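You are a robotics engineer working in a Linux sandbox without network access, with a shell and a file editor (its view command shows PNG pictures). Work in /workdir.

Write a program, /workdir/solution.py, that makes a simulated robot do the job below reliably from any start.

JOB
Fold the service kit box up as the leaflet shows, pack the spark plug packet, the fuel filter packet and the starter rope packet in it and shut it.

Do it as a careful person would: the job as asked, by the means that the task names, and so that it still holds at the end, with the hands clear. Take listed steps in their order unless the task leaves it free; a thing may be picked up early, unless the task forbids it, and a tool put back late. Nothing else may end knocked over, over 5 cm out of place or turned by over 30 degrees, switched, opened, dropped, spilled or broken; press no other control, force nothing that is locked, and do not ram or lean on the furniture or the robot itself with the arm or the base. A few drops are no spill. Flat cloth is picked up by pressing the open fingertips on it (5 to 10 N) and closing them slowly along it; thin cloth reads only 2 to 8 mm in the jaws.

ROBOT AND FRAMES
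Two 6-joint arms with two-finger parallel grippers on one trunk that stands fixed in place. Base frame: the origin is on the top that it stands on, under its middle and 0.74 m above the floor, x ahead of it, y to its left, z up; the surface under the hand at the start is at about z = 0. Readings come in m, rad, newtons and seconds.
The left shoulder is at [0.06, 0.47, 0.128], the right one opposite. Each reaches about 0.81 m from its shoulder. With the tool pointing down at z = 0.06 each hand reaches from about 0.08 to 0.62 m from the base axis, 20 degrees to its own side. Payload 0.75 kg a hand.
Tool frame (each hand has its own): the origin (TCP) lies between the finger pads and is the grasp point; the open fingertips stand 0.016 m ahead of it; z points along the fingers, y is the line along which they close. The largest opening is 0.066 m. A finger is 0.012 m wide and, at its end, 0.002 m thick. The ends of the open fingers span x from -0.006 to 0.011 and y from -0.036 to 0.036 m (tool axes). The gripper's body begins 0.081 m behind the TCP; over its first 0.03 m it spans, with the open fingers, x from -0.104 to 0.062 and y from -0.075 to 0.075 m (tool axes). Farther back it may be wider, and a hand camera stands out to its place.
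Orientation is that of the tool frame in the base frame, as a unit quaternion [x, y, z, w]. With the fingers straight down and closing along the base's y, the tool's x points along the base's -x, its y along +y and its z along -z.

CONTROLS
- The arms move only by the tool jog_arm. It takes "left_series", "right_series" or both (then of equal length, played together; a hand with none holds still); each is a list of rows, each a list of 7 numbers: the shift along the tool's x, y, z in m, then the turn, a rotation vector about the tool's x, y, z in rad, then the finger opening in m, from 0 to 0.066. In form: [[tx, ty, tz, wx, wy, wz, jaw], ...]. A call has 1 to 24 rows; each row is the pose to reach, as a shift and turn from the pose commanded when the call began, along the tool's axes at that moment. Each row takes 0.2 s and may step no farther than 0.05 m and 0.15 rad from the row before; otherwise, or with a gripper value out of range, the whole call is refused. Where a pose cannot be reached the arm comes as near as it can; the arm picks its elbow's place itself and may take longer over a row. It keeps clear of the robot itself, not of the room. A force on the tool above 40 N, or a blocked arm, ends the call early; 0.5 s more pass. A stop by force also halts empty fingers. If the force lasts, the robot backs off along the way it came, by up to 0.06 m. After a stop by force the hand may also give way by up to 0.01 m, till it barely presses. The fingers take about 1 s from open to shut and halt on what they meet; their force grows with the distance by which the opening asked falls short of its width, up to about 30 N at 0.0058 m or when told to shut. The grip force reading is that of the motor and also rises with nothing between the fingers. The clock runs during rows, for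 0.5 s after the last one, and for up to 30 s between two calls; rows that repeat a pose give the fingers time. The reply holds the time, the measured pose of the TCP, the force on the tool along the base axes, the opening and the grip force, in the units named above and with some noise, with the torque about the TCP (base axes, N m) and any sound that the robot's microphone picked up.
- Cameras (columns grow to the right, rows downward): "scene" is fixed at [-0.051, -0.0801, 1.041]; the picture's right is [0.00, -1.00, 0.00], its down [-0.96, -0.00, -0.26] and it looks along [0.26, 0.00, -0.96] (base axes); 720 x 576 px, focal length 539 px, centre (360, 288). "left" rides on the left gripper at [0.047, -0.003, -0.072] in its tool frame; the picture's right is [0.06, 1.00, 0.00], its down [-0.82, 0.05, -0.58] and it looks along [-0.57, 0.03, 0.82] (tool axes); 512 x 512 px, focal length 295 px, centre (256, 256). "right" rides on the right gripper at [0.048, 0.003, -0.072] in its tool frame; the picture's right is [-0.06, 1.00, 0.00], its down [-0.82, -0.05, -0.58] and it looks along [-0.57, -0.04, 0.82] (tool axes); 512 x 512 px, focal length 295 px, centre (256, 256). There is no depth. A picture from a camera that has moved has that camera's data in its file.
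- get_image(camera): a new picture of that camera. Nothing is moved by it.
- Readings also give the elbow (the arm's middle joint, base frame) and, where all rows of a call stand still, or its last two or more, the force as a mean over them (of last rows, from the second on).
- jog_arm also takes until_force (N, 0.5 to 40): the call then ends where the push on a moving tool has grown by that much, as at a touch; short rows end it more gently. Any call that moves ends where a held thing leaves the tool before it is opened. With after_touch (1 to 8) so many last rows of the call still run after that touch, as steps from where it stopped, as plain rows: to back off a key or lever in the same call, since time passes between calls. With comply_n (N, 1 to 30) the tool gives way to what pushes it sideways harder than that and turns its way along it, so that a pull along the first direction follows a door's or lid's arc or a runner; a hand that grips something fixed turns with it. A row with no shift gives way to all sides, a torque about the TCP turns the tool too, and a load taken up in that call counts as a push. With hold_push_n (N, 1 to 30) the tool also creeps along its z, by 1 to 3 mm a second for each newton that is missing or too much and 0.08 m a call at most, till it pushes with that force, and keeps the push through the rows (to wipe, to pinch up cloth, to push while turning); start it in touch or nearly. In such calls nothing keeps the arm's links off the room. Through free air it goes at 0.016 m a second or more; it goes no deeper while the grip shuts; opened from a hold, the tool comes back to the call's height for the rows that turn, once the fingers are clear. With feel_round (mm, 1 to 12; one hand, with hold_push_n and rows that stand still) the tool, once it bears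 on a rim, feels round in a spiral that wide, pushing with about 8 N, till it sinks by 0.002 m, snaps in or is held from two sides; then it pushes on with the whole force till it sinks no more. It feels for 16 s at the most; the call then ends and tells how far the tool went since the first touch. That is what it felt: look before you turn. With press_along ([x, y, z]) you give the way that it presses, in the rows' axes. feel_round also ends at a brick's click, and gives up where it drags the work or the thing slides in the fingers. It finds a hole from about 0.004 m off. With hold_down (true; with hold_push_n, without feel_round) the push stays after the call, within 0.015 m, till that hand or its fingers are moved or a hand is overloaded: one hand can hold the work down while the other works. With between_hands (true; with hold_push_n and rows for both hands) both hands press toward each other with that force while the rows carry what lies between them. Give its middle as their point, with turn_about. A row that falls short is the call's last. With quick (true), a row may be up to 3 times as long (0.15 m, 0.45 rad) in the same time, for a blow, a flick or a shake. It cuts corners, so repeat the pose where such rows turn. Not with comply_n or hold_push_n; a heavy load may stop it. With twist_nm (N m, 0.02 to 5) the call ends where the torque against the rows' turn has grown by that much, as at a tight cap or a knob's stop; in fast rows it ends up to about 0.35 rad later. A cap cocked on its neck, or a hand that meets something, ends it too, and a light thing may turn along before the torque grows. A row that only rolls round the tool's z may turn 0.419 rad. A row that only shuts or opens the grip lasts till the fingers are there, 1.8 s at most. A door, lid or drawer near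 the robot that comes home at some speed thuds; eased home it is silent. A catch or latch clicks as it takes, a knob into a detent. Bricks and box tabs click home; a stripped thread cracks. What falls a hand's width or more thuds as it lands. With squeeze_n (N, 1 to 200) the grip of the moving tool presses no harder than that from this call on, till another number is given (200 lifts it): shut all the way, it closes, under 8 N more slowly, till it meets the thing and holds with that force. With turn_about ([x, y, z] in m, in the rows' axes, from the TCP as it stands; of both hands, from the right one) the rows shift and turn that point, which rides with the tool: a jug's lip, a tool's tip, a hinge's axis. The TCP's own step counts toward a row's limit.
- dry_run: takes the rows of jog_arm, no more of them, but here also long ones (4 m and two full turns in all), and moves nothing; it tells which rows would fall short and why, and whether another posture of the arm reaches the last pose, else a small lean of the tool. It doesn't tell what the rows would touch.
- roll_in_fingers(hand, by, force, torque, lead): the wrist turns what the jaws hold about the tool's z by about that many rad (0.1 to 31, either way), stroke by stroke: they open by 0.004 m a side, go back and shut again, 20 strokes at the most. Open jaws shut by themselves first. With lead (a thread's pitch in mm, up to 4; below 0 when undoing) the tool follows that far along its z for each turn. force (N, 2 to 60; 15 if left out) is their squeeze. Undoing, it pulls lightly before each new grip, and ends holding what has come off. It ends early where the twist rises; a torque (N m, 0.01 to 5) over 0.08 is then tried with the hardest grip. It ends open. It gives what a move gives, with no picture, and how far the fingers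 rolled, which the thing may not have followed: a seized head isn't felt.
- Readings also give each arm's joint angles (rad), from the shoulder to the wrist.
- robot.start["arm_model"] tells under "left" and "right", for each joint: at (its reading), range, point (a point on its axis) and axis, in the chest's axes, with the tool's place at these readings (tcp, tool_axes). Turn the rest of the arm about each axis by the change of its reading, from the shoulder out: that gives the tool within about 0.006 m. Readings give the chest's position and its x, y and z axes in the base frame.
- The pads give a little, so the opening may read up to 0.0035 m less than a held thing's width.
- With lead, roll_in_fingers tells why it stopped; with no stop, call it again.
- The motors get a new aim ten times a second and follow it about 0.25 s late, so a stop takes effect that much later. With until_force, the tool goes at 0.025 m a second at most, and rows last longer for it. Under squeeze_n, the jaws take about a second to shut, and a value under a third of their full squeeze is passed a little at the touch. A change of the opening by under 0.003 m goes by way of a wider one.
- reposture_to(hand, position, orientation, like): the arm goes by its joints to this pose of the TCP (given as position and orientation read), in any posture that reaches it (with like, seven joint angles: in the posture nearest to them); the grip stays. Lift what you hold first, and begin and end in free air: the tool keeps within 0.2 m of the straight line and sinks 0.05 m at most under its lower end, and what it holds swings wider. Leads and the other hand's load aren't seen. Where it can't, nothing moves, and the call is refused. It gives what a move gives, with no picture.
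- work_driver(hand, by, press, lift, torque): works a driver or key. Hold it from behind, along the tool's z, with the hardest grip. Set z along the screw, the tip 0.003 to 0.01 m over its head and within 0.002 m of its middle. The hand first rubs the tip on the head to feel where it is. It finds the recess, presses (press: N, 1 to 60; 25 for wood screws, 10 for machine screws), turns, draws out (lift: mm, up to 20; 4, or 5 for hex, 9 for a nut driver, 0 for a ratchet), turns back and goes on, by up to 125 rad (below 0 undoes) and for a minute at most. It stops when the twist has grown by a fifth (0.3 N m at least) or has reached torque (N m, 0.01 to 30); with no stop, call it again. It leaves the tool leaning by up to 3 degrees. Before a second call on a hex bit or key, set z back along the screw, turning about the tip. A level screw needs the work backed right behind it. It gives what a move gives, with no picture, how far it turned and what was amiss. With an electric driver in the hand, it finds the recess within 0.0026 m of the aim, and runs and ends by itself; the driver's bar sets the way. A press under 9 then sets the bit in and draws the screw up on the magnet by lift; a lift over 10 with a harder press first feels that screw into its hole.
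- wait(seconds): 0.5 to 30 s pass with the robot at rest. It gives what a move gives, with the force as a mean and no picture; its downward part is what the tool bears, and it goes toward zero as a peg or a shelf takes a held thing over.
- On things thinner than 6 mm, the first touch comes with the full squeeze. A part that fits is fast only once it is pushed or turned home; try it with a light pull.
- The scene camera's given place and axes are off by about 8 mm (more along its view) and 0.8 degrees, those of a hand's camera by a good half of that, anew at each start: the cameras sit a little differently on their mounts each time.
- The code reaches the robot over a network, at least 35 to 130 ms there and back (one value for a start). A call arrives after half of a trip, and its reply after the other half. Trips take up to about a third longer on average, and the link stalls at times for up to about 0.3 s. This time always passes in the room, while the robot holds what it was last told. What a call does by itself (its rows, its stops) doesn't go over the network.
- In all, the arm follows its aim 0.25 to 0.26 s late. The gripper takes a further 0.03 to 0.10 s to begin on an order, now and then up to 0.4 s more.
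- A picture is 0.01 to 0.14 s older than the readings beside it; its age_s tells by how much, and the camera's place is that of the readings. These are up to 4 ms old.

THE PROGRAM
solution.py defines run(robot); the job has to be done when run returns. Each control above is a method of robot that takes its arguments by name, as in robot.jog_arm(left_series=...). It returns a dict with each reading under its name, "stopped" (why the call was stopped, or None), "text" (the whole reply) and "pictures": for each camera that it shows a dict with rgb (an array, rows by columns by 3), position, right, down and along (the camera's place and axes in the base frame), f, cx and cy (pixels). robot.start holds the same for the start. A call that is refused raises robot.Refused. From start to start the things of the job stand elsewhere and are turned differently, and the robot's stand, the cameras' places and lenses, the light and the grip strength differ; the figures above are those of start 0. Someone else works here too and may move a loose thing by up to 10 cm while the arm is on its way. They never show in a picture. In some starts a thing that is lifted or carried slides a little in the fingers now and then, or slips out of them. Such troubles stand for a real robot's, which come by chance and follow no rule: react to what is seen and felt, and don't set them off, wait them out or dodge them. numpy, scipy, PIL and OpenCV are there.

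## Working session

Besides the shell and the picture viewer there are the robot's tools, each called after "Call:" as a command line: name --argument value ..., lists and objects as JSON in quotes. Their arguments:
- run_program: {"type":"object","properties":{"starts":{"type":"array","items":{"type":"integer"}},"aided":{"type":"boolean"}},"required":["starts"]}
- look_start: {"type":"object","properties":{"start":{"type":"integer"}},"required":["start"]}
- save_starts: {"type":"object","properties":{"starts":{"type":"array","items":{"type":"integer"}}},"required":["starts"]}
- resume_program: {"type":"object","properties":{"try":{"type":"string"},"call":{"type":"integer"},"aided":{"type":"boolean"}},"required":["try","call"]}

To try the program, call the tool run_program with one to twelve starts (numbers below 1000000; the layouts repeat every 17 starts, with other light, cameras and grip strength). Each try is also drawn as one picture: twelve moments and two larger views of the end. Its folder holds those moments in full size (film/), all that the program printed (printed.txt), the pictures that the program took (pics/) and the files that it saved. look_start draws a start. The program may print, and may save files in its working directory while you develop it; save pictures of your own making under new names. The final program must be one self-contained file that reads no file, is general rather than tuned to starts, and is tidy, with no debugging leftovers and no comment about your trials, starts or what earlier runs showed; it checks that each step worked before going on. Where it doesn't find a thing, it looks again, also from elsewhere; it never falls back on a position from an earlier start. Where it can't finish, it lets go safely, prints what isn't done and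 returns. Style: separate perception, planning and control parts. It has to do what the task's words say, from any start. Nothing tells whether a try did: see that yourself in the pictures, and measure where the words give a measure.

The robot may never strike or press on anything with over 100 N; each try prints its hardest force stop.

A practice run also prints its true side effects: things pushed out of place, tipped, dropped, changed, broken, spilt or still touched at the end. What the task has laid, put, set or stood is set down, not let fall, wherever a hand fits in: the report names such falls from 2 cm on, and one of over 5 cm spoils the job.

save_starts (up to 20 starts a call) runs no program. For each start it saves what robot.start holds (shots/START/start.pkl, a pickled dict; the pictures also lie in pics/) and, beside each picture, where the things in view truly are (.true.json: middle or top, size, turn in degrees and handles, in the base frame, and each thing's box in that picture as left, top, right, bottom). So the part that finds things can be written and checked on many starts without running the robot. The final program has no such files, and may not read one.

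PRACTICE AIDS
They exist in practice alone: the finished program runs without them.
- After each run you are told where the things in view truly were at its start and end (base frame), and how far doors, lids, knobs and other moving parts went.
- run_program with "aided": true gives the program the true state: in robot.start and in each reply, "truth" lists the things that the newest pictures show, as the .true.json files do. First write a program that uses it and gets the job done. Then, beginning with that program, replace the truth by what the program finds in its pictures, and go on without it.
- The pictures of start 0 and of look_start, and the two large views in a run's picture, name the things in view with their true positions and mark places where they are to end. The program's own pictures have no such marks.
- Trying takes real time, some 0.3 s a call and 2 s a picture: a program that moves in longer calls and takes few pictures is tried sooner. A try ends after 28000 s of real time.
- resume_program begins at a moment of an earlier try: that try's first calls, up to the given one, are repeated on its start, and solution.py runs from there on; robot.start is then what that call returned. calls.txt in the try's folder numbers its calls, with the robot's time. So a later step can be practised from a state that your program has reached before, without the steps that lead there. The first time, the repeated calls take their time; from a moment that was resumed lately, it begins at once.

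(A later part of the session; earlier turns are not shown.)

Call:
run_program --starts '[310,311,312,313,314,315,316,317,318]'

```text
start 310: the program ran to its end; ended at 1579 s after 696 calls; force stops 7, the hardest at 40 N; side effects: none; picture: runs/100_start310/film.png
truly, at the start (base frame, m): service kit box middle [0.214, -0.144, 0.002], turned -38.0 degrees; spark plug packet middle [0.087, 0.098, 0.01], turned 172.0 degrees; service kit box inside top [0.215, -0.143, 0.003], turned -38.0 degrees; fuel filter packet middle [0.237, 0.162, 0.01], turned 120.0 degrees; starter rope packet middle [0.677, 0.152, 0.009], turned 20.0 degrees; service kit box right back ear middle [0.36, -0.153, 0.002], turned to 0.0 degrees (shut 90.0, open 0.0); service kit box right side middle [0.308, -0.219, 0.002], turned to 0.0 degrees (shut 90.0, open 0.0); box leaflet middle [0.549, -0.132, 0.133], turned -105.0 degrees; service kit box right lid wing middle [0.404, -0.081, 0.002], turned to 0.0 degrees (shut 90.0, open 0.0); service kit box lid flap middle [0.363, 0.044, 0.002], turned to 0.0 degrees (shut 90.0, open 0.0); service kit box right front ear middle [0.253, -0.287, 0.002], turned to -0.0 degrees (shut 90.0, open 0.0); service kit box back wall middle [0.267, -0.077, 0.002], turned to -0.0 degrees (shut 90.0, open 0.0); service kit box left lid wing middle [0.232, 0.055, 0.002], turned to 0.0 degrees (shut 90.0, open 0.0); service kit box lid middle [0.316, -0.015, 0.002], turned to -0.0 degrees (shut 90.0, open 0.0); service kit box front wall middle [0.16, -0.211, 0.002], turned to -0.0 degrees (shut 90.0, open 0.0); service kit box wall top middle [0.144, -0.232, 0.002], turned to -0.0 degrees (shut 90.0, open 0.0)
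truly, at the end (base frame, m): service kit box middle [0.222, 0.066, 0.002], turned -51.0 degrees; service kit box inside top [0.223, 0.067, 0.003], turned -51.0 degrees; yellow spray tip middle [0.22, 0.43, 0.008], turned -95.0 degrees; red spray tip middle [0.18, 0.35, 0.008], turned -83.0 degrees; service kit box left lid wing middle [0.167, 0.141, 0.03], turned to 87.7 degrees (shut 90.0, open 0.0); service kit box left side middle [0.161, 0.141, 0.025], turned to 89.7 degrees (shut 90.0, open 0.0); service kit box back wall middle [0.27, 0.106, 0.025], turned to 87.3 degrees (shut 90.0, open 0.0); service kit box lid middle [0.227, 0.071, 0.047], turned to 93.9 degrees (shut 90.0, open 0.0)
truly, parts that move: service kit box right back ear turns from 90 (shut) to 0 (open) degrees: 0 at the start, -49.1 to 153.8 on the way, 89.4 at the end; service kit box right side turns from 90 (shut) to 0 (open) degrees: 0 at the start, 0 to 153.6 on the way, 89.5 at the end; service kit box right lid wing turns from 90 (shut) to 0 (open) degrees: 0 at the start, 0 to 172 on the way, 87.9 at the end; service kit box lid flap turns from 90 (shut) to 0 (open) degrees: 0 at the start, -0.1 to 109.7 on the way, 85.7 at the end; service kit box right front ear turns from 90 (shut) to 0 (open) degrees: -0 at the start, -49.1 to 152.7 on the way, 89.6 at the end; service kit box back wall turns from 90 (shut) to 0 (open) degrees: -0 at the start, -2.7 to 90.5 on the way, 87.3 at the end; service kit box left lid wing turns from 90 (shut) to 0 (open) degrees: 0 at the start, 0 to 172 on the way, 87.7 at the end; service kit box lid turns from 90 (shut) to 0 (open) degrees: -0 at the start, -0.2 to 93.9 on the way, 93.9 at the end
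Trying again, as the arm stopped in row 9 (left hand): the force on the tool passed its limit at 40 N.
Trying again, as the arm stopped in row 3 (left hand): the force on the tool passed its limit at 40 N.
Trying again, as the arm stopped in row 8 (right hand): the force on the tool passed its limit at 40 N.
Trying again, as the arm stopped in row 3 (right hand): the force on the tool passed its limit at 40 N.
Trying again, as the arm stopped in row 3 (right hand): the force on the tool passed its limit at 40 N.
Trying again, as the arm stopped in row 3 (right hand): the force on the tool passed its limit at 40 N.
Trying again, as the arm stopped in row 3 (right hand): the force on the tool passed its limit at 40 N.
The box is folded, packed and shut.

start 311: the program ran to its end; ended at 1838 s after 829 calls; force stops 4, the hardest at 40 N; side effects: none; picture: runs/100_start311/film.png
truly, at the start (base frame, m): service kit box middle [0.091, -0.297, 0.002], turned 163.0 degrees; spark plug packet middle [0.122, 0.102, 0.01], turned 8.0 degrees; fuel filter packet middle [0.202, -0.107, 0.01], turned -129.0 degrees; starter rope packet middle [0.477, -0.012, 0.009], turned -110.0 degrees; box leaflet middle [0.389, -0.295, 0.133], turned -101.0 degrees; service kit box left side middle [0.206, -0.331, 0.002], turned to 0.0 degrees (shut 90.0, open 0.0); service kit box left back ear middle [0.182, -0.412, 0.002], turned to 0.0 degrees (shut 90.0, open 0.0); service kit box left front ear middle [0.231, -0.247, 0.002], turned to -0.0 degrees (shut 90.0, open 0.0); service kit box back wall middle [0.067, -0.378, 0.002], turned to -0.0 degrees (shut 90.0, open 0.0); service kit box front wall middle [0.116, -0.215, 0.002], turned to -0.0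 degrees (shut 90.0, open 0.0); service kit box wall top middle [0.123, -0.189, 0.002], turned to -0.0 degrees (shut 90.0, open 0.0); service kit box lid middle [0.044, -0.455, 0.002], turned to -0.0 degrees (shut 90.0, open 0.0); service kit box inner wall middle [0.131, -0.164, 0.002], turned to -0.0 degrees (shut 90.0, open 0.0)
truly, at the end (base frame, m): service kit box middle [0.25, 0.029, 0.002], turned 63.0 degrees; box leaflet middle [0.39, -0.296, 0.133], turned -101.0 degrees; red spray tip middle [0.08, 0.3, 0.008], turned -83.0 degrees; service kit box right lid wing middle [0.287, 0.114, 0.028], turned to 87.8 degrees (shut 90.0, open 0.0); service kit box right side middle [0.294, 0.115, 0.025], turned to 89.8 degrees (shut 90.0, open 0.0); service kit box left side middle [0.206, -0.057, 0.025], turned to 89.8 degrees (shut 90.0, open 0.0)
truly, parts that move: service kit box left side turns from 90 (shut) to 0 (open) degrees: 0 at the start, 0 to 151.4 on the way, 89.8 at the end; service kit box left back ear turns from 90 (shut) to 0 (open) degrees: 0 at the start, -45.9 to 160.9 on the way, 89.5 at the end; service kit box left front ear turns from 90 (shut) to 0 (open) degrees: -0 at the start, -45.9 to 162.3 on the way, 89.6 at the end; service kit box back wall turns from 90 (shut) to 0 (open) degrees: -0 at the start, -0.6 to 90.6 on the way, 87.5 at the end; service kit box front wall turns from 90 (shut) to 0 (open) degrees: -0 at the start, -0.4 to 90.9 on the way, 89.4 at the end; service kit box wall top turns from 90 (shut) to 0 (open) degrees: -0 at the start, -0.5 to 107.6 on the way, 92.3 at the end; service kit box lid turns from 90 (shut) to 0 (open) degrees: -0 at the start, -0.2 to 95.6 on the way, 95.6 at the end; service kit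 box inner wall turns from 90 (shut) to 0 (open) degrees: -0 at the start, -0.1 to 108.4 on the way, 86.9 at the end
Trying again, as the fingers have missed the spark plug packet.
Trying again, as the arm stopped in row 9 (left hand): the force on the tool passed its limit at 40 N.
Trying again, as the arm stopped in row 3 (right hand): the force on the tool passed its limit at 40 N.
Trying again, as the arm stopped in row 4 (right hand): the force on the tool passed its limit at 40 N.
Trying again, as the arm stopped in row 5 (left hand): the force on the tool passed its limit at 40 N.
Trying again, as the flap has come down on the front wall.
Trying again, as the flap has come down on the front wall.
Trying again, as the flap has come down on the front wall.
The box is folded, packed and shut.

start 312: the program ran to its end; ended at 1386 s after 598 calls; force stops 4, the hardest at 44 N; side effects: none; picture: runs/100_start312/film.png
truly, at the start (base frame, m): service kit box middle [0.194, -0.173, 0.002], turned 145.0 degrees; spark plug packet middle [0.295, 0.129, 0.01], turned -70.0 degrees; service kit box inside top [0.193, -0.174, 0.003], turned 145.0 degrees; fuel filter packet middle [0.094, 0.074, 0.01], turned -139.0 degrees; starter rope packet middle [0.344, 0.038, 0.009], turned -102.0 degrees; service kit box left front ear middle [0.343, -0.171, 0.002], turned to -0.0 degrees (shut 90.0, open 0.0); service kit box left side middle [0.292, -0.242, 0.002], turned to 0.0 degrees (shut 90.0, open 0.0); service kit box inner wall middle [0.274, -0.06, 0.002], turned to -0.0 degrees (shut 90.0, open 0.0); service kit box front wall middle [0.243, -0.103, 0.002], turned to -0.0 degrees (shut 90.0, open 0.0); service kit box wall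 top middle [0.259, -0.081, 0.002], turned to -0.0 degrees (shut 90.0, open 0.0); service kit box left back ear middle [0.243, -0.311, 0.002], turned to 0.0 degrees (shut 90.0, open 0.0); service kit box back wall middle [0.145, -0.242, 0.002], turned to -0.0 degrees (shut 90.0, open 0.0); service kit box right front ear middle [0.146, -0.032, 0.002], turned to -0.0 degrees (shut 90.0, open 0.0); box leaflet middle [0.571, -0.111, 0.133], turned -82.0 degrees; service kit box left lid wing middle [0.186, -0.373, 0.002], turned to 0.0 degrees (shut 90.0, open 0.0); service kit box right side middle [0.096, -0.103, 0.002], turned to 0.0 degrees (shut 90.0, open 0.0)
truly, at the end (base frame, m): service kit box middle [0.201, -0.102, 0.002], turned -150.0 degrees; service kit box inside top [0.202, -0.103, 0.003], turned -150.0 degrees; yellow spray tip middle [0.22, 0.43, 0.008], turned -95.0 degrees; red spray tip middle [0.18, 0.35, 0.008], turned -83.0 degrees; service kit box back wall middle [0.232, -0.156, 0.025], turned to 87.4 degrees (shut 90.0, open 0.0); service kit box right lid wing middle [0.123, -0.152, 0.03], turned to 88.1 degrees (shut 90.0, open 0.0); service kit box right side middle [0.117, -0.15, 0.025], turned to 89.4 degrees (shut 90.0, open 0.0); service kit box lid middle [0.205, -0.108, 0.047], turned to 93.8 degrees (shut 90.0, open 0.0); service kit box left lid wing middle [0.284, -0.06, 0.03], turned to 88.1 degrees (shut 90.0, open 0.0)
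truly, parts that move: service kit box left front ear turns from 90 (shut) to 0 (open) degrees: -0 at the start, -54.1 to 151.1 on the way, 90.1 at the end; service kit box left side turns from 90 (shut) to 0 (open) degrees: 0 at the start, 0 to 154.9 on the way, 89.4 at the end; service kit box inner wall turns from 90 (shut) to 0 (open) degrees: -0 at the start, -0 to 109.8 on the way, 88.9 at the end; service kit box front wall turns from 90 (shut) to 0 (open) degrees: -0 at the start, -3.3 to 91.8 on the way, 89.4 at the end; service kit box wall top turns from 90 (shut) to 0 (open) degrees: -0 at the start, -0.5 to 97.5 on the way, 90.2 at the end; service kit box left back ear turns from 90 (shut) to 0 (open) degrees: 0 at the start, -54.1 to 160.9 on the way, 89.4 at the end; service kit box back wall turns from 90 (shut) to 0 (open) degrees: -0 at the start, -1.5 to 90.5 on the way, 87.4 at the end; service kit box right front ear turns from 90 (shut) to 0 (open) degrees: -0 at the start, -50.2 to 156.6 on the way, 89.6 at the end
Trying again, as the arm stopped in row 4 (left hand): the force on the tool passed its limit at 40 N.
Trying again, as the arm stopped in row 10 (right hand): the force on the tool passed its limit at 40 N.
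Trying again, as the arm stopped in row 22 (left hand): the force on the tool passed its limit at 40 N.
The box is folded, packed and shut.

start 313: the program ran to its end; ended at 1448 s after 594 calls; force stops 1, the hardest at 40 N; side effects: none; picture: runs/100_start313/film.png
truly, at the start (base frame, m): service kit box middle [0.177, -0.262, 0.002], turned 119.0 degrees; spark plug packet middle [0.287, 0.094, 0.01], turned -1.0 degrees; service kit box inside top [0.176, -0.263, 0.003], turned 119.0 degrees; fuel filter packet middle [0.123, -0.02, 0.01], turned 100.0 degrees; starter rope packet middle [0.474, 0.135, 0.009], turned 76.0 degrees; service kit box left front ear middle [0.312, -0.324, 0.002], turned to -0.0 degrees (shut 90.0, open 0.0); box leaflet middle [0.46, -0.183, 0.133], turned -86.0 degrees; service kit box left side middle [0.236, -0.367, 0.002], turned to 0.0 degrees (shut 90.0, open 0.0); service kit box wall top middle [0.275, -0.207, 0.002], turned to -0.0 degrees (shut 90.0, open 0.0); service kit box front wall middle [0.251, -0.22, 0.002], turned to -0.0 degrees (shut 90.0, open 0.0); service kit box inner wall middle [0.298, -0.194, 0.002], turned to -0.0 degrees (shut 90.0, open 0.0); service kit box right front ear middle [0.195, -0.114, 0.002], turned to -0.0 degrees (shut 90.0, open 0.0); service kit box left back ear middle [0.162, -0.408, 0.002], turned to 0.0 degrees (shut 90.0, open 0.0); service kit box back wall middle [0.103, -0.303, 0.002], turned to -0.0 degrees (shut 90.0, open 0.0); service kit box right side middle [0.118, -0.157, 0.002], turned to 0.0 degrees (shut 90.0, open 0.0); service kit box lid middle [0.033, -0.343, 0.002], turned to -0.0 degrees (shut 90.0, open 0.0)
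truly, at the end (base frame, m): service kit box inside top [0.205, 0.051, 0.003], turned -38.0 degrees; yellow spray tip middle [0.22, 0.43, 0.008], turned -95.0 degrees; red spray tip middle [0.18, 0.35, 0.008], turned -83.0 degrees; box leaflet middle [0.46, -0.183, 0.133], turned -86.0 degrees; service kit box back wall middle [0.243, 0.099, 0.025], turned to 87.2 degrees (shut 90.0, open 0.0); service kit box left lid wing middle [0.134, 0.11, 0.032], turned to 88.5 degrees (shut 90.0, open 0.0); service kit box left side middle [0.128, 0.109, 0.025], turned to 89.8 degrees (shut 90.0, open 0.0); service kit box lid middle [0.209, 0.055, 0.049], turned to 92.3 degrees (shut 90.0, open 0.0)
truly, parts that move: service kit box left front ear turns from 90 (shut) to 0 (open) degrees: -0 at the start, -73.3 to 160.6 on the way, 89.6 at the end; service kit box left side turns from 90 (shut) to 0 (open) degrees: 0 at the start, 0 to 160.2 on the way, 89.8 at the end; service kit box wall top turns from 90 (shut) to 0 (open) degrees: -0 at the start, -0.5 to 109.9 on the way, 92.5 at the end; service kit box front wall turns from 90 (shut) to 0 (open) degrees: -0 at the start, -3.9 to 90.3 on the way, 89.4 at the end; service kit box inner wall turns from 90 (shut) to 0 (open) degrees: -0 at the start, -0.6 to 109.8 on the way, 86.6 at the end; service kit box right front ear turns from 90 (shut) to 0 (open) degrees: -0 at the start, -47 to 158.3 on the way, 89.6 at the end; service kit box left back ear turns from 90 (shut) to 0 (open) degrees: 0 at the start, -73.2 to 159.6 on the way, 89.4 at the end; service kit box back wall turns from 90 (shut) to 0 (open) degrees: -0 at the start, -2.1 to 90.5 on the way, 87.2 at the end
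Trying again, as the fingers have missed the starter rope packet.
Trying again, as the arm stopped in row 8 (left hand): the force on the tool passed its limit at 40 N.
Trying again, as the left hand has no free way.
Trying again, as the left hand has no free way.
The box is folded, packed and shut.

start 314: the program ran to its end; ended at 1344 s after 581 calls; force stops 1, the hardest at 40 N; side effects: none; picture: runs/100_start314/film.png
truly, at the start (base frame, m): service kit box middle [0.163, -0.199, 0.002], turned 169.0 degrees; spark plug packet middle [0.101, 0.035, 0.01], turned -152.0 degrees; service kit box inside top [0.162, -0.2, 0.003], turned 169.0 degrees; fuel filter packet middle [0.387, -0.049, 0.01], turned 133.0 degrees; starter rope packet middle [0.254, 0.125, 0.009], turned 109.0 degrees; service kit box inner wall middle [0.19, -0.063, 0.002], turned to -0.0 degrees (shut 90.0, open 0.0); service kit box wall top middle [0.185, -0.089, 0.002], turned to -0.0 degrees (shut 90.0, open 0.0); service kit box left front ear middle [0.298, -0.136, 0.002], turned to -0.0 degrees (shut 90.0, open 0.0); service kit box front wall middle [0.18, -0.115, 0.002], turned to -0.0 degrees (shut 90.0, open 0.0); service kit box left side middle [0.281, -0.222, 0.002], turned to 0.0 degrees (shut 90.0, open 0.0); service kit box right front ear middle [0.062, -0.089, 0.002], turned to -0.0 degrees (shut 90.0, open 0.0); service kit box left back ear middle [0.264, -0.305, 0.002], turned to 0.0 degrees (shut 90.0, open 0.0); box leaflet middle [0.567, -0.152, 0.133], turned -97.0 degrees; service kit box left lid wing middle [0.237, -0.385, 0.002], turned to 0.0 degrees (shut 90.0, open 0.0); service kit box right side middle [0.045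, -0.175, 0.002], turned to 0.0 degrees (shut 90.0, open 0.0); service kit box back wall middle [0.146, -0.282, 0.002], turned to -0.0 degrees (shut 90.0, open 0.0)
truly, at the end (base frame, m): service kit box middle [0.217, 0.022, 0.002], turned -118.0 degrees; service kit box inside top [0.219, 0.021, 0.003], turned -118.0 degrees; yellow spray tip middle [0.22, 0.38, 0.008], turned -95.0 degrees; red spray tip middle [0.18, 0.3, 0.008], turned -83.0 degrees; service kit box left side middle [0.262, 0.107, 0.025], turned to 89.7 degrees (shut 90.0, open 0.0); service kit box left lid wing middle [0.264, 0.101, 0.03], turned to 88.4 degrees (shut 90.0, open 0.0); service kit box right lid wing middle [0.178, -0.063, 0.03], turned to 87.9 degrees (shut 90.0, open 0.0)
truly, parts that move: service kit box inner wall turns from 90 (shut) to 0 (open) degrees: -0 at the start, -0.6 to 109.2 on the way, 86.2 at the end; service kit box wall top turns from 90 (shut) to 0 (open) degrees: -0 at the start, -0.4 to 111.4 on the way, 92.9 at the end; service kit box left front ear turns from 90 (shut) to 0 (open) degrees: -0 at the start, -72.6 to 160.2 on the way, 89.6 at the end; service kit box front wall turns from 90 (shut) to 0 (open) degrees: -0 at the start, -3.1 to 90.6 on the way, 89.4 at the end; service kit box left side turns from 90 (shut) to 0 (open) degrees: 0 at the start, 0 to 160.1 on the way, 89.7 at the end; service kit box right front ear turns from 90 (shut) to 0 (open) degrees: -0 at the start, -73.7 to 158 on the way, 89.6 at the end; service kit box left back ear turns from 90 (shut) to 0 (open) degrees: 0 at the start, -72.6 to 156.5 on the way, 89.4 at the end; service kit box left lid wing turns from 90 (shut) to 0 (open) degrees: 0 at the start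, 0 to 172 on the way, 88.4 at the end
Trying again, as the arm stopped in row 8 (left hand): the force on the tool passed its limit at 40 N.
The box is folded, packed and shut.

start 315: the program ran to its end; ended at 1574 s after 654 calls; force stops 4, the hardest at 42 N; side effects: none; picture: runs/100_start315/film.png
truly, at the start (base frame, m): service kit box middle [0.093, -0.232, 0.002], turned 149.0 degrees; spark plug packet middle [0.226, -0.032, 0.01], turned -26.0 degrees; service kit box inside top [0.092, -0.234, 0.003], turned 149.0 degrees; fuel filter packet middle [0.253, 0.076, 0.01], turned 162.0 degrees; starter rope packet middle [0.165, 0.15, 0.009], turned 39.0 degrees; box leaflet middle [0.382, -0.323, 0.133], turned -84.0 degrees; service kit box left side middle [0.196, -0.294, 0.002], turned to 0.0 degrees (shut 90.0, open 0.0); service kit box left back ear middle [0.152, -0.367, 0.002], turned to 0.0 degrees (shut 90.0, open 0.0); service kit box left front ear middle [0.241, -0.22, 0.002], turned to -0.0 degrees (shut 90.0, open 0.0)
truly, at the end (base frame, m): box leaflet middle [0.393, -0.334, 0.133], turned -86.0 degrees; service kit box right lid wing middle [0.26, 0.153, 0.03], turned to 89.5 degrees (shut 90.0, open 0.0); service kit box right side middle [0.266, 0.153, 0.025], turned to 91.1 degrees (shut 90.0, open 0.0); service kit box back wall middle [0.155, 0.123, 0.025], turned to 87.3 degrees (shut 90.0, open 0.0); service kit box lid middle [0.196, 0.086, 0.048], turned to 93.5 degrees (shut 90.0, open 0.0)
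truly, parts that move: service kit box left side turns from 90 (shut) to 0 (open) degrees: 0 at the start, 0 to 151.2 on the way, 89.4 at the end; service kit box left back ear turns from 90 (shut) to 0 (open) degrees: 0 at the start, -46.3 to 161.4 on the way, 89.4 at the end; service kit box left front ear turns from 90 (shut) to 0 (open) degrees: -0 at the start, -46.4 to 158 on the way, 89.6 at the end; service kit box back wall turns from 90 (shut) to 0 (open) degrees: -0 at the start, -0.9 to 90.5 on the way, 87.3 at the end; service kit box lid turns from 90 (shut) to 0 (open) degrees: -0 at the start, -0.3 to 93.5 on the way, 93.5 at the end; service kit box lid flap turns from 90 (shut) to 0 (open) degrees: 0 at the start, 0 to 118.2 on the way, 86.1 at the end; service kit box front wall turns from 90 (shut) to 0 (open) degrees: -0 at the start, -1.3 to 90.6 on the way, 89.4 at the end; service kit box wall top turns from 90 (shut) to 0 (open) degrees: -0 at the start, -0.2 to 104.2 on the way, 89.5 at the end
Trying again, as the arm stopped in row 10 (right hand): the force on the tool passed its limit at 42 N.
Trying again, as the arm stopped in row 9 (right hand): the force on the tool passed its limit at 40 N.
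Trying again, as the arm stopped in row 7 (right hand): the force on the tool passed its limit at 40 N.
Trying again, as the arm stopped in row 7 (left hand): the force on the tool passed its limit at 40 N.
The box is folded, packed and shut.

start 316: the program ran to its end; ended at 1389 s after 580 calls; force stops 0; side effects: none; picture: runs/100_start316/film.png
truly, at the start (base frame, m): service kit box middle [0.18, -0.239, 0.002], turned -102.0 degrees; spark plug packet middle [0.24, -0.025, 0.01], turned -101.0 degrees; service kit box inside top [0.181, -0.239, 0.003], turned -102.0 degrees; fuel filter packet middle [0.519, 0.091, 0.01], turned 172.0 degrees; starter rope packet middle [0.243, 0.171, 0.009], turned 89.0 degrees; service kit box back wall middle [0.263, -0.257, 0.002], turned to -0.0 degrees (shut 90.0, open 0.0); service kit box left back ear middle [0.287, -0.139, 0.002], turned to 0.0 degrees (shut 90.0, open 0.0); service kit box lid middle [0.341, -0.273, 0.002], turned to -0.0 degrees (shut 90.0, open 0.0); service kit box left lid wing middle [0.367, -0.167, 0.002], turned to 0.0 degrees (shut 90.0, open 0.0); service kit box left side middle [0.205, -0.121, 0.002], turned to 0.0 degrees (shut 90.0, open 0.0); service kit box lid flap middle [0.415, -0.289, 0.002], turned to 0.0 degrees (shut 90.0, open 0.0); service kit box right back ear middle [0.237, -0.374, 0.002], turned to 0.0 degrees (shut 90.0, open 0.0); service kit box right lid wing middle [0.321, -0.381, 0.002], turned to 0.0 degrees (shut 90.0, open 0.0); service kit box front wall middle [0.096, -0.221, 0.002], turned to -0.0 degrees (shut 90.0, open 0.0); box leaflet middle [0.566, -0.27, 0.133], turned -84.0 degrees; service kit box left front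 ear middle [0.119, -0.103, 0.002], turned to -0.0 degrees (shut 90.0, open 0.0)
truly, at the end (base frame, m): service kit box middle [0.207, -0.02, 0.002], turned -122.0 degrees; service kit box inside top [0.208, -0.021, 0.003], turned -122.0 degrees; yellow spray tip middle [0.22, 0.43, 0.008], turned -95.0 degrees; red spray tip middle [0.18, 0.35, 0.008], turned -83.0 degrees; box leaflet middle [0.566, -0.27, 0.133], turned -84.0 degrees; service kit box right lid wing middle [0.162, -0.101, 0.029], turned to 88.2 degrees (shut 90.0, open 0.0); service kit box right side middle [0.155, -0.102, 0.025], turned to 89.6 degrees (shut 90.0, open 0.0); service kit box back wall middle [0.26, -0.054, 0.025], turned to 87.4 degrees (shut 90.0, open 0.0)
truly, parts that move: service kit box back wall turns from 90 (shut) to 0 (open) degrees: -0 at the start, -5.3 to 90.5 on the way, 87.4 at the end; service kit box left back ear turns from 90 (shut) to 0 (open) degrees: 0 at the start, -41.3 to 159.8 on the way, 89.4 at the end; service kit box lid turns from 90 (shut) to 0 (open) degrees: -0 at the start, -0.1 to 94.8 on the way, 94.8 at the end; service kit box left lid wing turns from 90 (shut) to 0 (open) degrees: 0 at the start, 0 to 172 on the way, 88.3 at the end; service kit box left side turns from 90 (shut) to 0 (open) degrees: 0 at the start, 0 to 151.2 on the way, 89.7 at the end; service kit box lid flap turns from 90 (shut) to 0 (open) degrees: 0 at the start, -0.7 to 109.3 on the way, 84.8 at the end; service kit box right back ear turns from 90 (shut) to 0 (open) degrees: 0 at the start, -72.6 to 157.8 on the way, 89.4 at the end; service kit box right lid wing turns from 90 (shut) to 0 (open) degrees: 0 at the start, 0 to 172 on the way, 88.2 at the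 end
Trying again, as the flap has come down on the front wall.
The box is folded, packed and shut.

start 317: the program ran to its end; ended at 1414 s after 602 calls; force stops 2, the hardest at 40 N; side effects: none; picture: runs/100_start317/film.png
truly, at the start (base frame, m): service kit box middle [0.154, -0.198, 0.002], turned 169.0 degrees; spark plug packet middle [0.301, 0.15, 0.01], turned 110.0 degrees; service kit box inside top [0.154, -0.2, 0.003], turned 169.0 degrees; fuel filter packet middle [0.154, 0.126, 0.01], turned -169.0 degrees; starter rope packet middle [0.546, 0.304, 0.009], turned -134.0 degrees; service kit box left front ear middle [0.289, -0.135, 0.002], turned to -0.0 degrees (shut 90.0, open 0.0); box leaflet middle [0.476, -0.261, 0.133], turned -90.0 degrees; service kit box left side middle [0.272, -0.221, 0.002], turned to 0.0 degrees (shut 90.0, open 0.0); service kit box wall top middle [0.175, -0.088, 0.002], turned to -0.0 degrees (shut 90.0, open 0.0); service kit box front wall middle [0.17, -0.115, 0.002], turned to -0.0 degrees (shut 90.0, open 0.0); service kit box inner wall middle [0.18, -0.062, 0.002], turned to -0.0 degrees (shut 90.0, open 0.0); service kit box left back ear middle [0.256, -0.304, 0.002], turned to 0.0 degrees (shut 90.0, open 0.0); red spray tip middle [0.18, 0.35, 0.008], turned -83.0 degrees; service kit box back wall middle [0.138, -0.282, 0.002], turned to -0.0 degrees (shut 90.0, open 0.0); service kit box right front ear middle [0.053, -0.09, 0.002], turned to -0.0 degrees (shut 90.0, open 0.0); service kit box left lid wing middle [0.23, -0.384, 0.002], turned to 0.0 degrees (shut 90.0, open 0.0)
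truly, at the end (base frame, m): service kit box middle [0.226, 0.079, 0.002], turned -71.0 degrees; service kit box inside top [0.228, 0.08, 0.003], turned -71.0 degrees; yellow spray tip middle [0.22, 0.43, 0.008], turned -95.0 degrees; red spray tip middle [0.18, 0.35, 0.008], turned -83.0 degrees; box leaflet middle [0.476, -0.261, 0.133], turned -90.0 degrees; service kit box left lid wing middle [0.201, 0.168, 0.03], turned to 89.4 degrees (shut 90.0, open 0.0); service kit box left side middle [0.195, 0.171, 0.025], turned to 89.4 degrees (shut 90.0, open 0.0); service kit box back wall middle [0.286, 0.1, 0.025], turned to 87.3 degrees (shut 90.0, open 0.0); service kit box lid middle [0.233, 0.082, 0.048], turned to 93.5 degrees (shut 90.0, open 0.0); service kit box wall top middle [0.171, 0.061, 0.048], turned to 91.6 degrees (shut 90.0, open 0.0)
truly, parts that move: service kit box left front ear turns from 90 (shut) to 0 (open) degrees: -0 at the start, -58.9 to 161.2 on the way, 89.6 at the end; service kit box left side turns from 90 (shut) to 0 (open) degrees: 0 at the start, 0 to 156.2 on the way, 89.4 at the end; service kit box wall top turns from 90 (shut) to 0 (open) degrees: -0 at the start, -0.5 to 112.6 on the way, 91.6 at the end; service kit box front wall turns from 90 (shut) to 0 (open) degrees: -0 at the start, -3.3 to 89.9 on the way, 89.4 at the end; service kit box inner wall turns from 90 (shut) to 0 (open) degrees: -0 at the start, -0.6 to 109.7 on the way, 87.5 at the end; service kit box left back ear turns from 90 (shut) to 0 (open) degrees: 0 at the start, -58.9 to 156.8 on the way, 87.5 at the end; service kit box back wall turns from 90 (shut) to 0 (open) degrees: -0 at the start, -2 to 90.5 on the way, 87.3 at the end; service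 kit box right front ear turns from 90 (shut) to 0 (open) degrees: -0 at the start, -55.5 to 156.7 on the way, 89.6 at the end
Trying again, as the arm stopped in row 6 (right hand): the force on the tool passed its limit at 40 N.
Trying again, as the arm stopped in row 4 (left hand): the force on the tool passed its limit at 40 N.
The box is folded, packed and shut.

start 318: the program ran to its end; ended at 1323 s after 575 calls; force stops 2, the hardest at 40 N; side effects: none; picture: runs/100_start318/film.png
truly, at the start (base frame, m): service kit box middle [0.151, -0.179, 0.002], turned 129.0 degrees; spark plug packet middle [0.284, 0.093, 0.01], turned -88.0 degrees; service kit box inside top [0.149, -0.18, 0.003], turned 129.0 degrees; fuel filter packet middle [0.452, -0.081, 0.01], turned -112.0 degrees; starter rope packet middle [0.418, 0.088, 0.009], turned -57.0 degrees; service kit box left front ear middle [0.294, -0.218, 0.002], turned to -0.0 degrees (shut 90.0, open 0.0); box leaflet middle [0.477, -0.385, 0.133], turned -96.0 degrees; service kit box left side middle [0.226, -0.273, 0.002], turned to 0.0 degrees (shut 90.0, open 0.0); service kit box inner wall middle [0.259, -0.092, 0.002], turned to -0.0 degrees (shut 90.0, open 0.0); service kit box wall top middle [0.238, -0.109, 0.002], turned to -0.0 degrees (shut 90.0, open 0.0); service kit box front wall middle [0.217, -0.126, 0.002], turned to -0.0 degrees (shut 90.0, open 0.0); service kit box left back ear middle [0.16, -0.326, 0.002], turned to 0.0 degrees (shut 90.0, open 0.0); service kit box right front ear middle [0.143, -0.031, 0.002], turned to -0.0 degrees (shut 90.0, open 0.0); service kit box back wall middle [0.084, -0.233, 0.002], turned to -0.0 degrees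 (shut 90.0, open 0.0); service kit box left lid wing middle [0.088, -0.37, 0.002], turned to 0.0 degrees (shut 90.0, open 0.0); service kit box right side middle [0.075, -0.086, 0.002], turned to 0.0 degrees (shut 90.0, open 0.0)
truly, at the end (base frame, m): service kit box inside top [0.273, 0.055, 0.003], turned 91.0 degrees; box leaflet middle [0.477, -0.385, 0.133], turned -96.0 degrees; red spray tip middle [0.18, 0.3, 0.008], turned -83.0 degrees; service kit box right side middle [0.272, 0.152, 0.025], turned to 89.9 degrees (shut 90.0, open 0.0); service kit box lid middle [0.267, 0.055, 0.047], turned to 94.4 degrees (shut 90.0, open 0.0); service kit box wall top middle [0.333, 0.057, 0.048], turned to 93.4 degrees (shut 90.0, open 0.0)
truly, parts that move: service kit box left front ear turns from 90 (shut) to 0 (open) degrees: -0 at the start, -72 to 160.1 on the way, 89.6 at the end; service kit box left side turns from 90 (shut) to 0 (open) degrees: 0 at the start, 0 to 159.9 on the way, 89.9 at the end; service kit box inner wall turns from 90 (shut) to 0 (open) degrees: -0 at the start, -0 to 108.6 on the way, 85.7 at the end; service kit box wall top turns from 90 (shut) to 0 (open) degrees: -0 at the start, -0 to 97.1 on the way, 93.4 at the end; service kit box front wall turns from 90 (shut) to 0 (open) degrees: -0 at the start, -0 to 90.8 on the way, 89.4 at the end; service kit box left back ear turns from 90 (shut) to 0 (open) degrees: 0 at the start, -72 to 163.4 on the way, 89.4 at the end; service kit box right front ear turns from 90 (shut) to 0 (open) degrees: -0 at the start, -52 to 162 on the way, 89.6 at the end; service kit box back wall turns from 90 (shut) to 0 (open) degrees: -0 at the start, -2.6 to 90.5 on the way, 87.4 at the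 end
Trying again, as the arm stopped in row 9 (right hand): the force on the tool passed its limit at 40 N.
Trying again, as the arm stopped in row 9 (left hand): the force on the tool passed its limit at 40 N.
The box is folded, packed and shut.
```

```bash
cd /workdir; cmp solution.py runs/100_start310/solution.py && echo same; ls runs/100_start310/film; python3 - <<'E'
from PIL import Image, ImageDraw
import glob,os,numpy as np,cv2
W=Image.new('RGB',(6*320,3*2*320//2*1+0))
W=Image.new('RGB',(6*320,3*320))
for k,s in enumerate(range(310,319)):
    fs=sorted(glob.glob(f'runs/100_start{s}/pics/*_left.png')+glob.glob(f'runs/100_start{s}/pics/*_right.png'))
    best=None
    for f in fs[-45:]:
        a=cv2.cvtColor(cv2.imread(f),cv2.COLOR_BGR2HSV); h,sa,v=a[...,0],a[...,1],a[...,2]
        ok=(sa>110)&(v>45)
        n=min(((h>50)&(h<90)&ok).sum(),((h>98)&(h<125)&ok).sum(),(((h<5)|(h>172))&(sa>150)&(v>60)).sum())
        if n>250: best=f
    for j,f in enumerate((best or fs[-10],fs[-1])):
        im=Image.open(f).convert('RGB').resize((320,320)); ImageDraw.Draw(im).text((3,3),f'{s} '+os.path.basename(f),fill=(255,255,0))
        W.paste(im,(((k%3)*2+j)*320,(k//3)*320))
W.save('v/end100.jpg',quality=88)
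ims=[Image.open(f'runs/100_start{s}/film.png').convert('RGB') for s in range(310,319)]
w,h=ims[0].size; print(w,h)
c=[im.crop((0,int(h*0.55),w,h)) for im in ims]; cw=660; ch=int(c[0].size[1]*cw/w)
V=Image.new('RGB',(3*cw,3*ch))
for k,im in enumerate(c): V.paste(im.resize((cw,ch)),((k%3)*cw,(k//3)*ch))
V.save('v/film100.jpg',quality=88)
E
```

```text
same
00_0s.png
01_42s.png
02_104s.png
03_173s.png
04_253s.png
05_402s.png
06_665s.png
07_823s.png
08_1018s.png
09_1259s.png
10_1448s.png
11_1579s.png
1280 1000
```

View /workdir/v/end100.jpg

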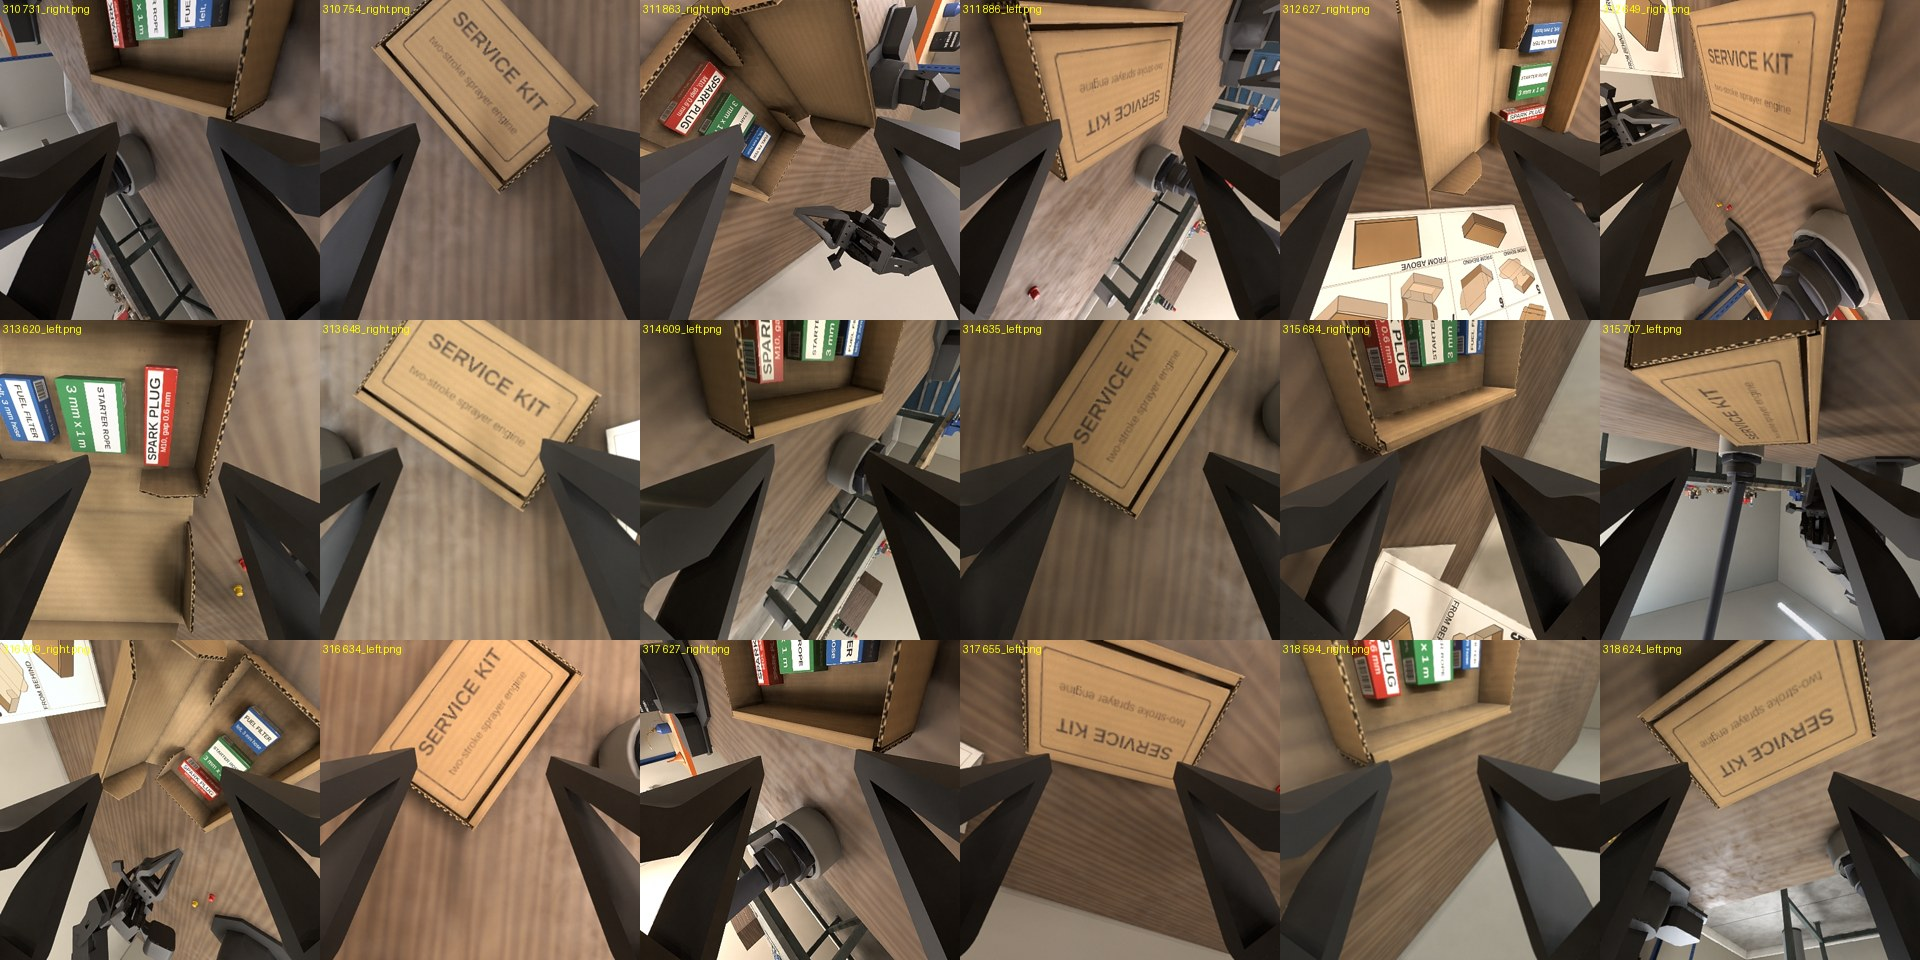

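View /workdir/v/film100.jpg

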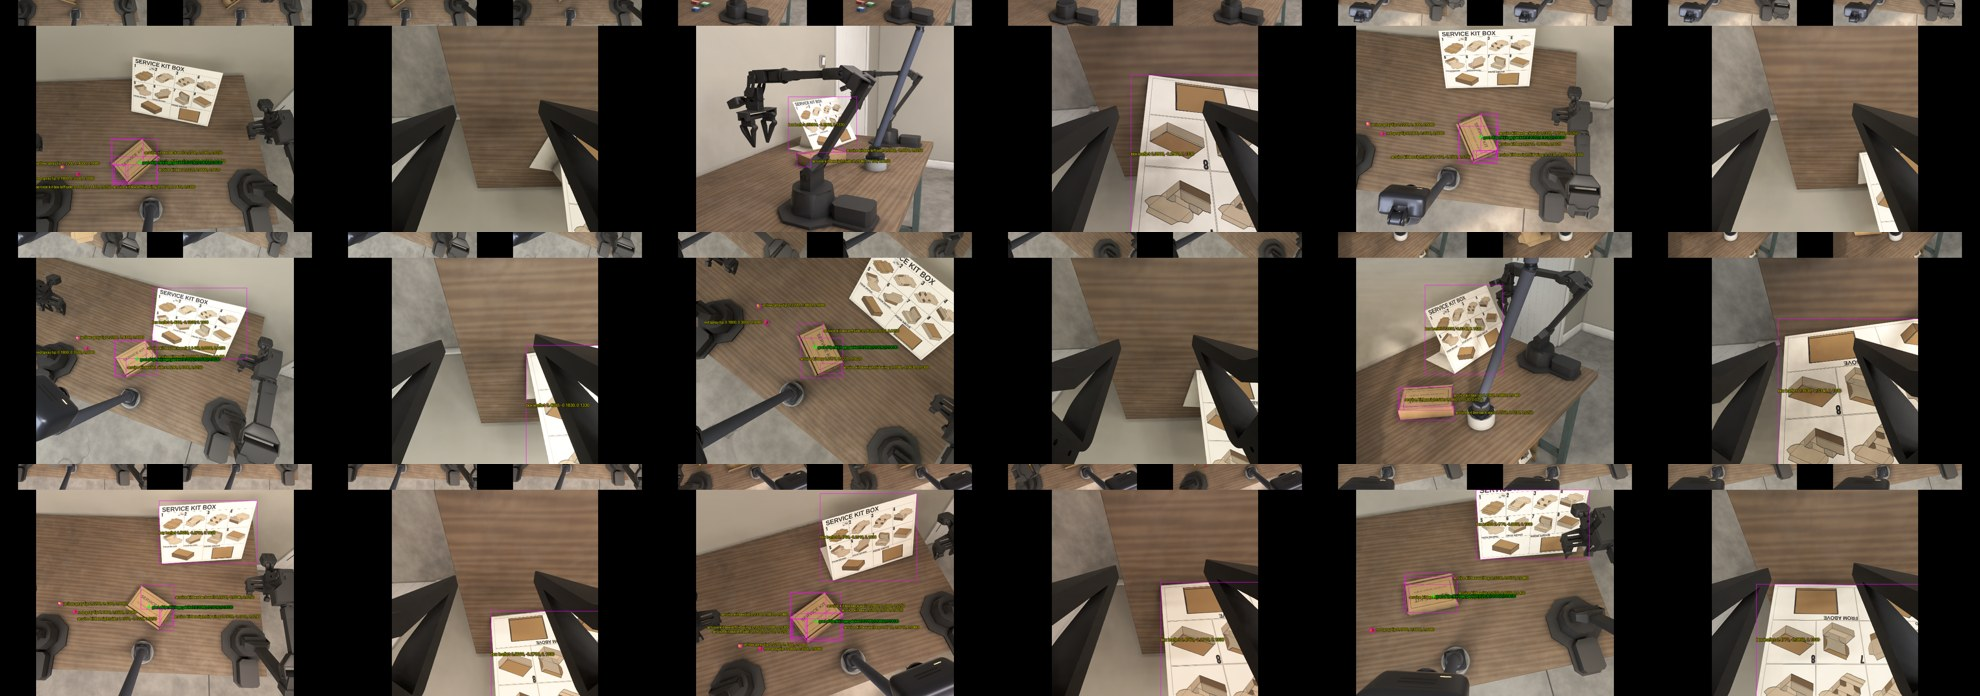

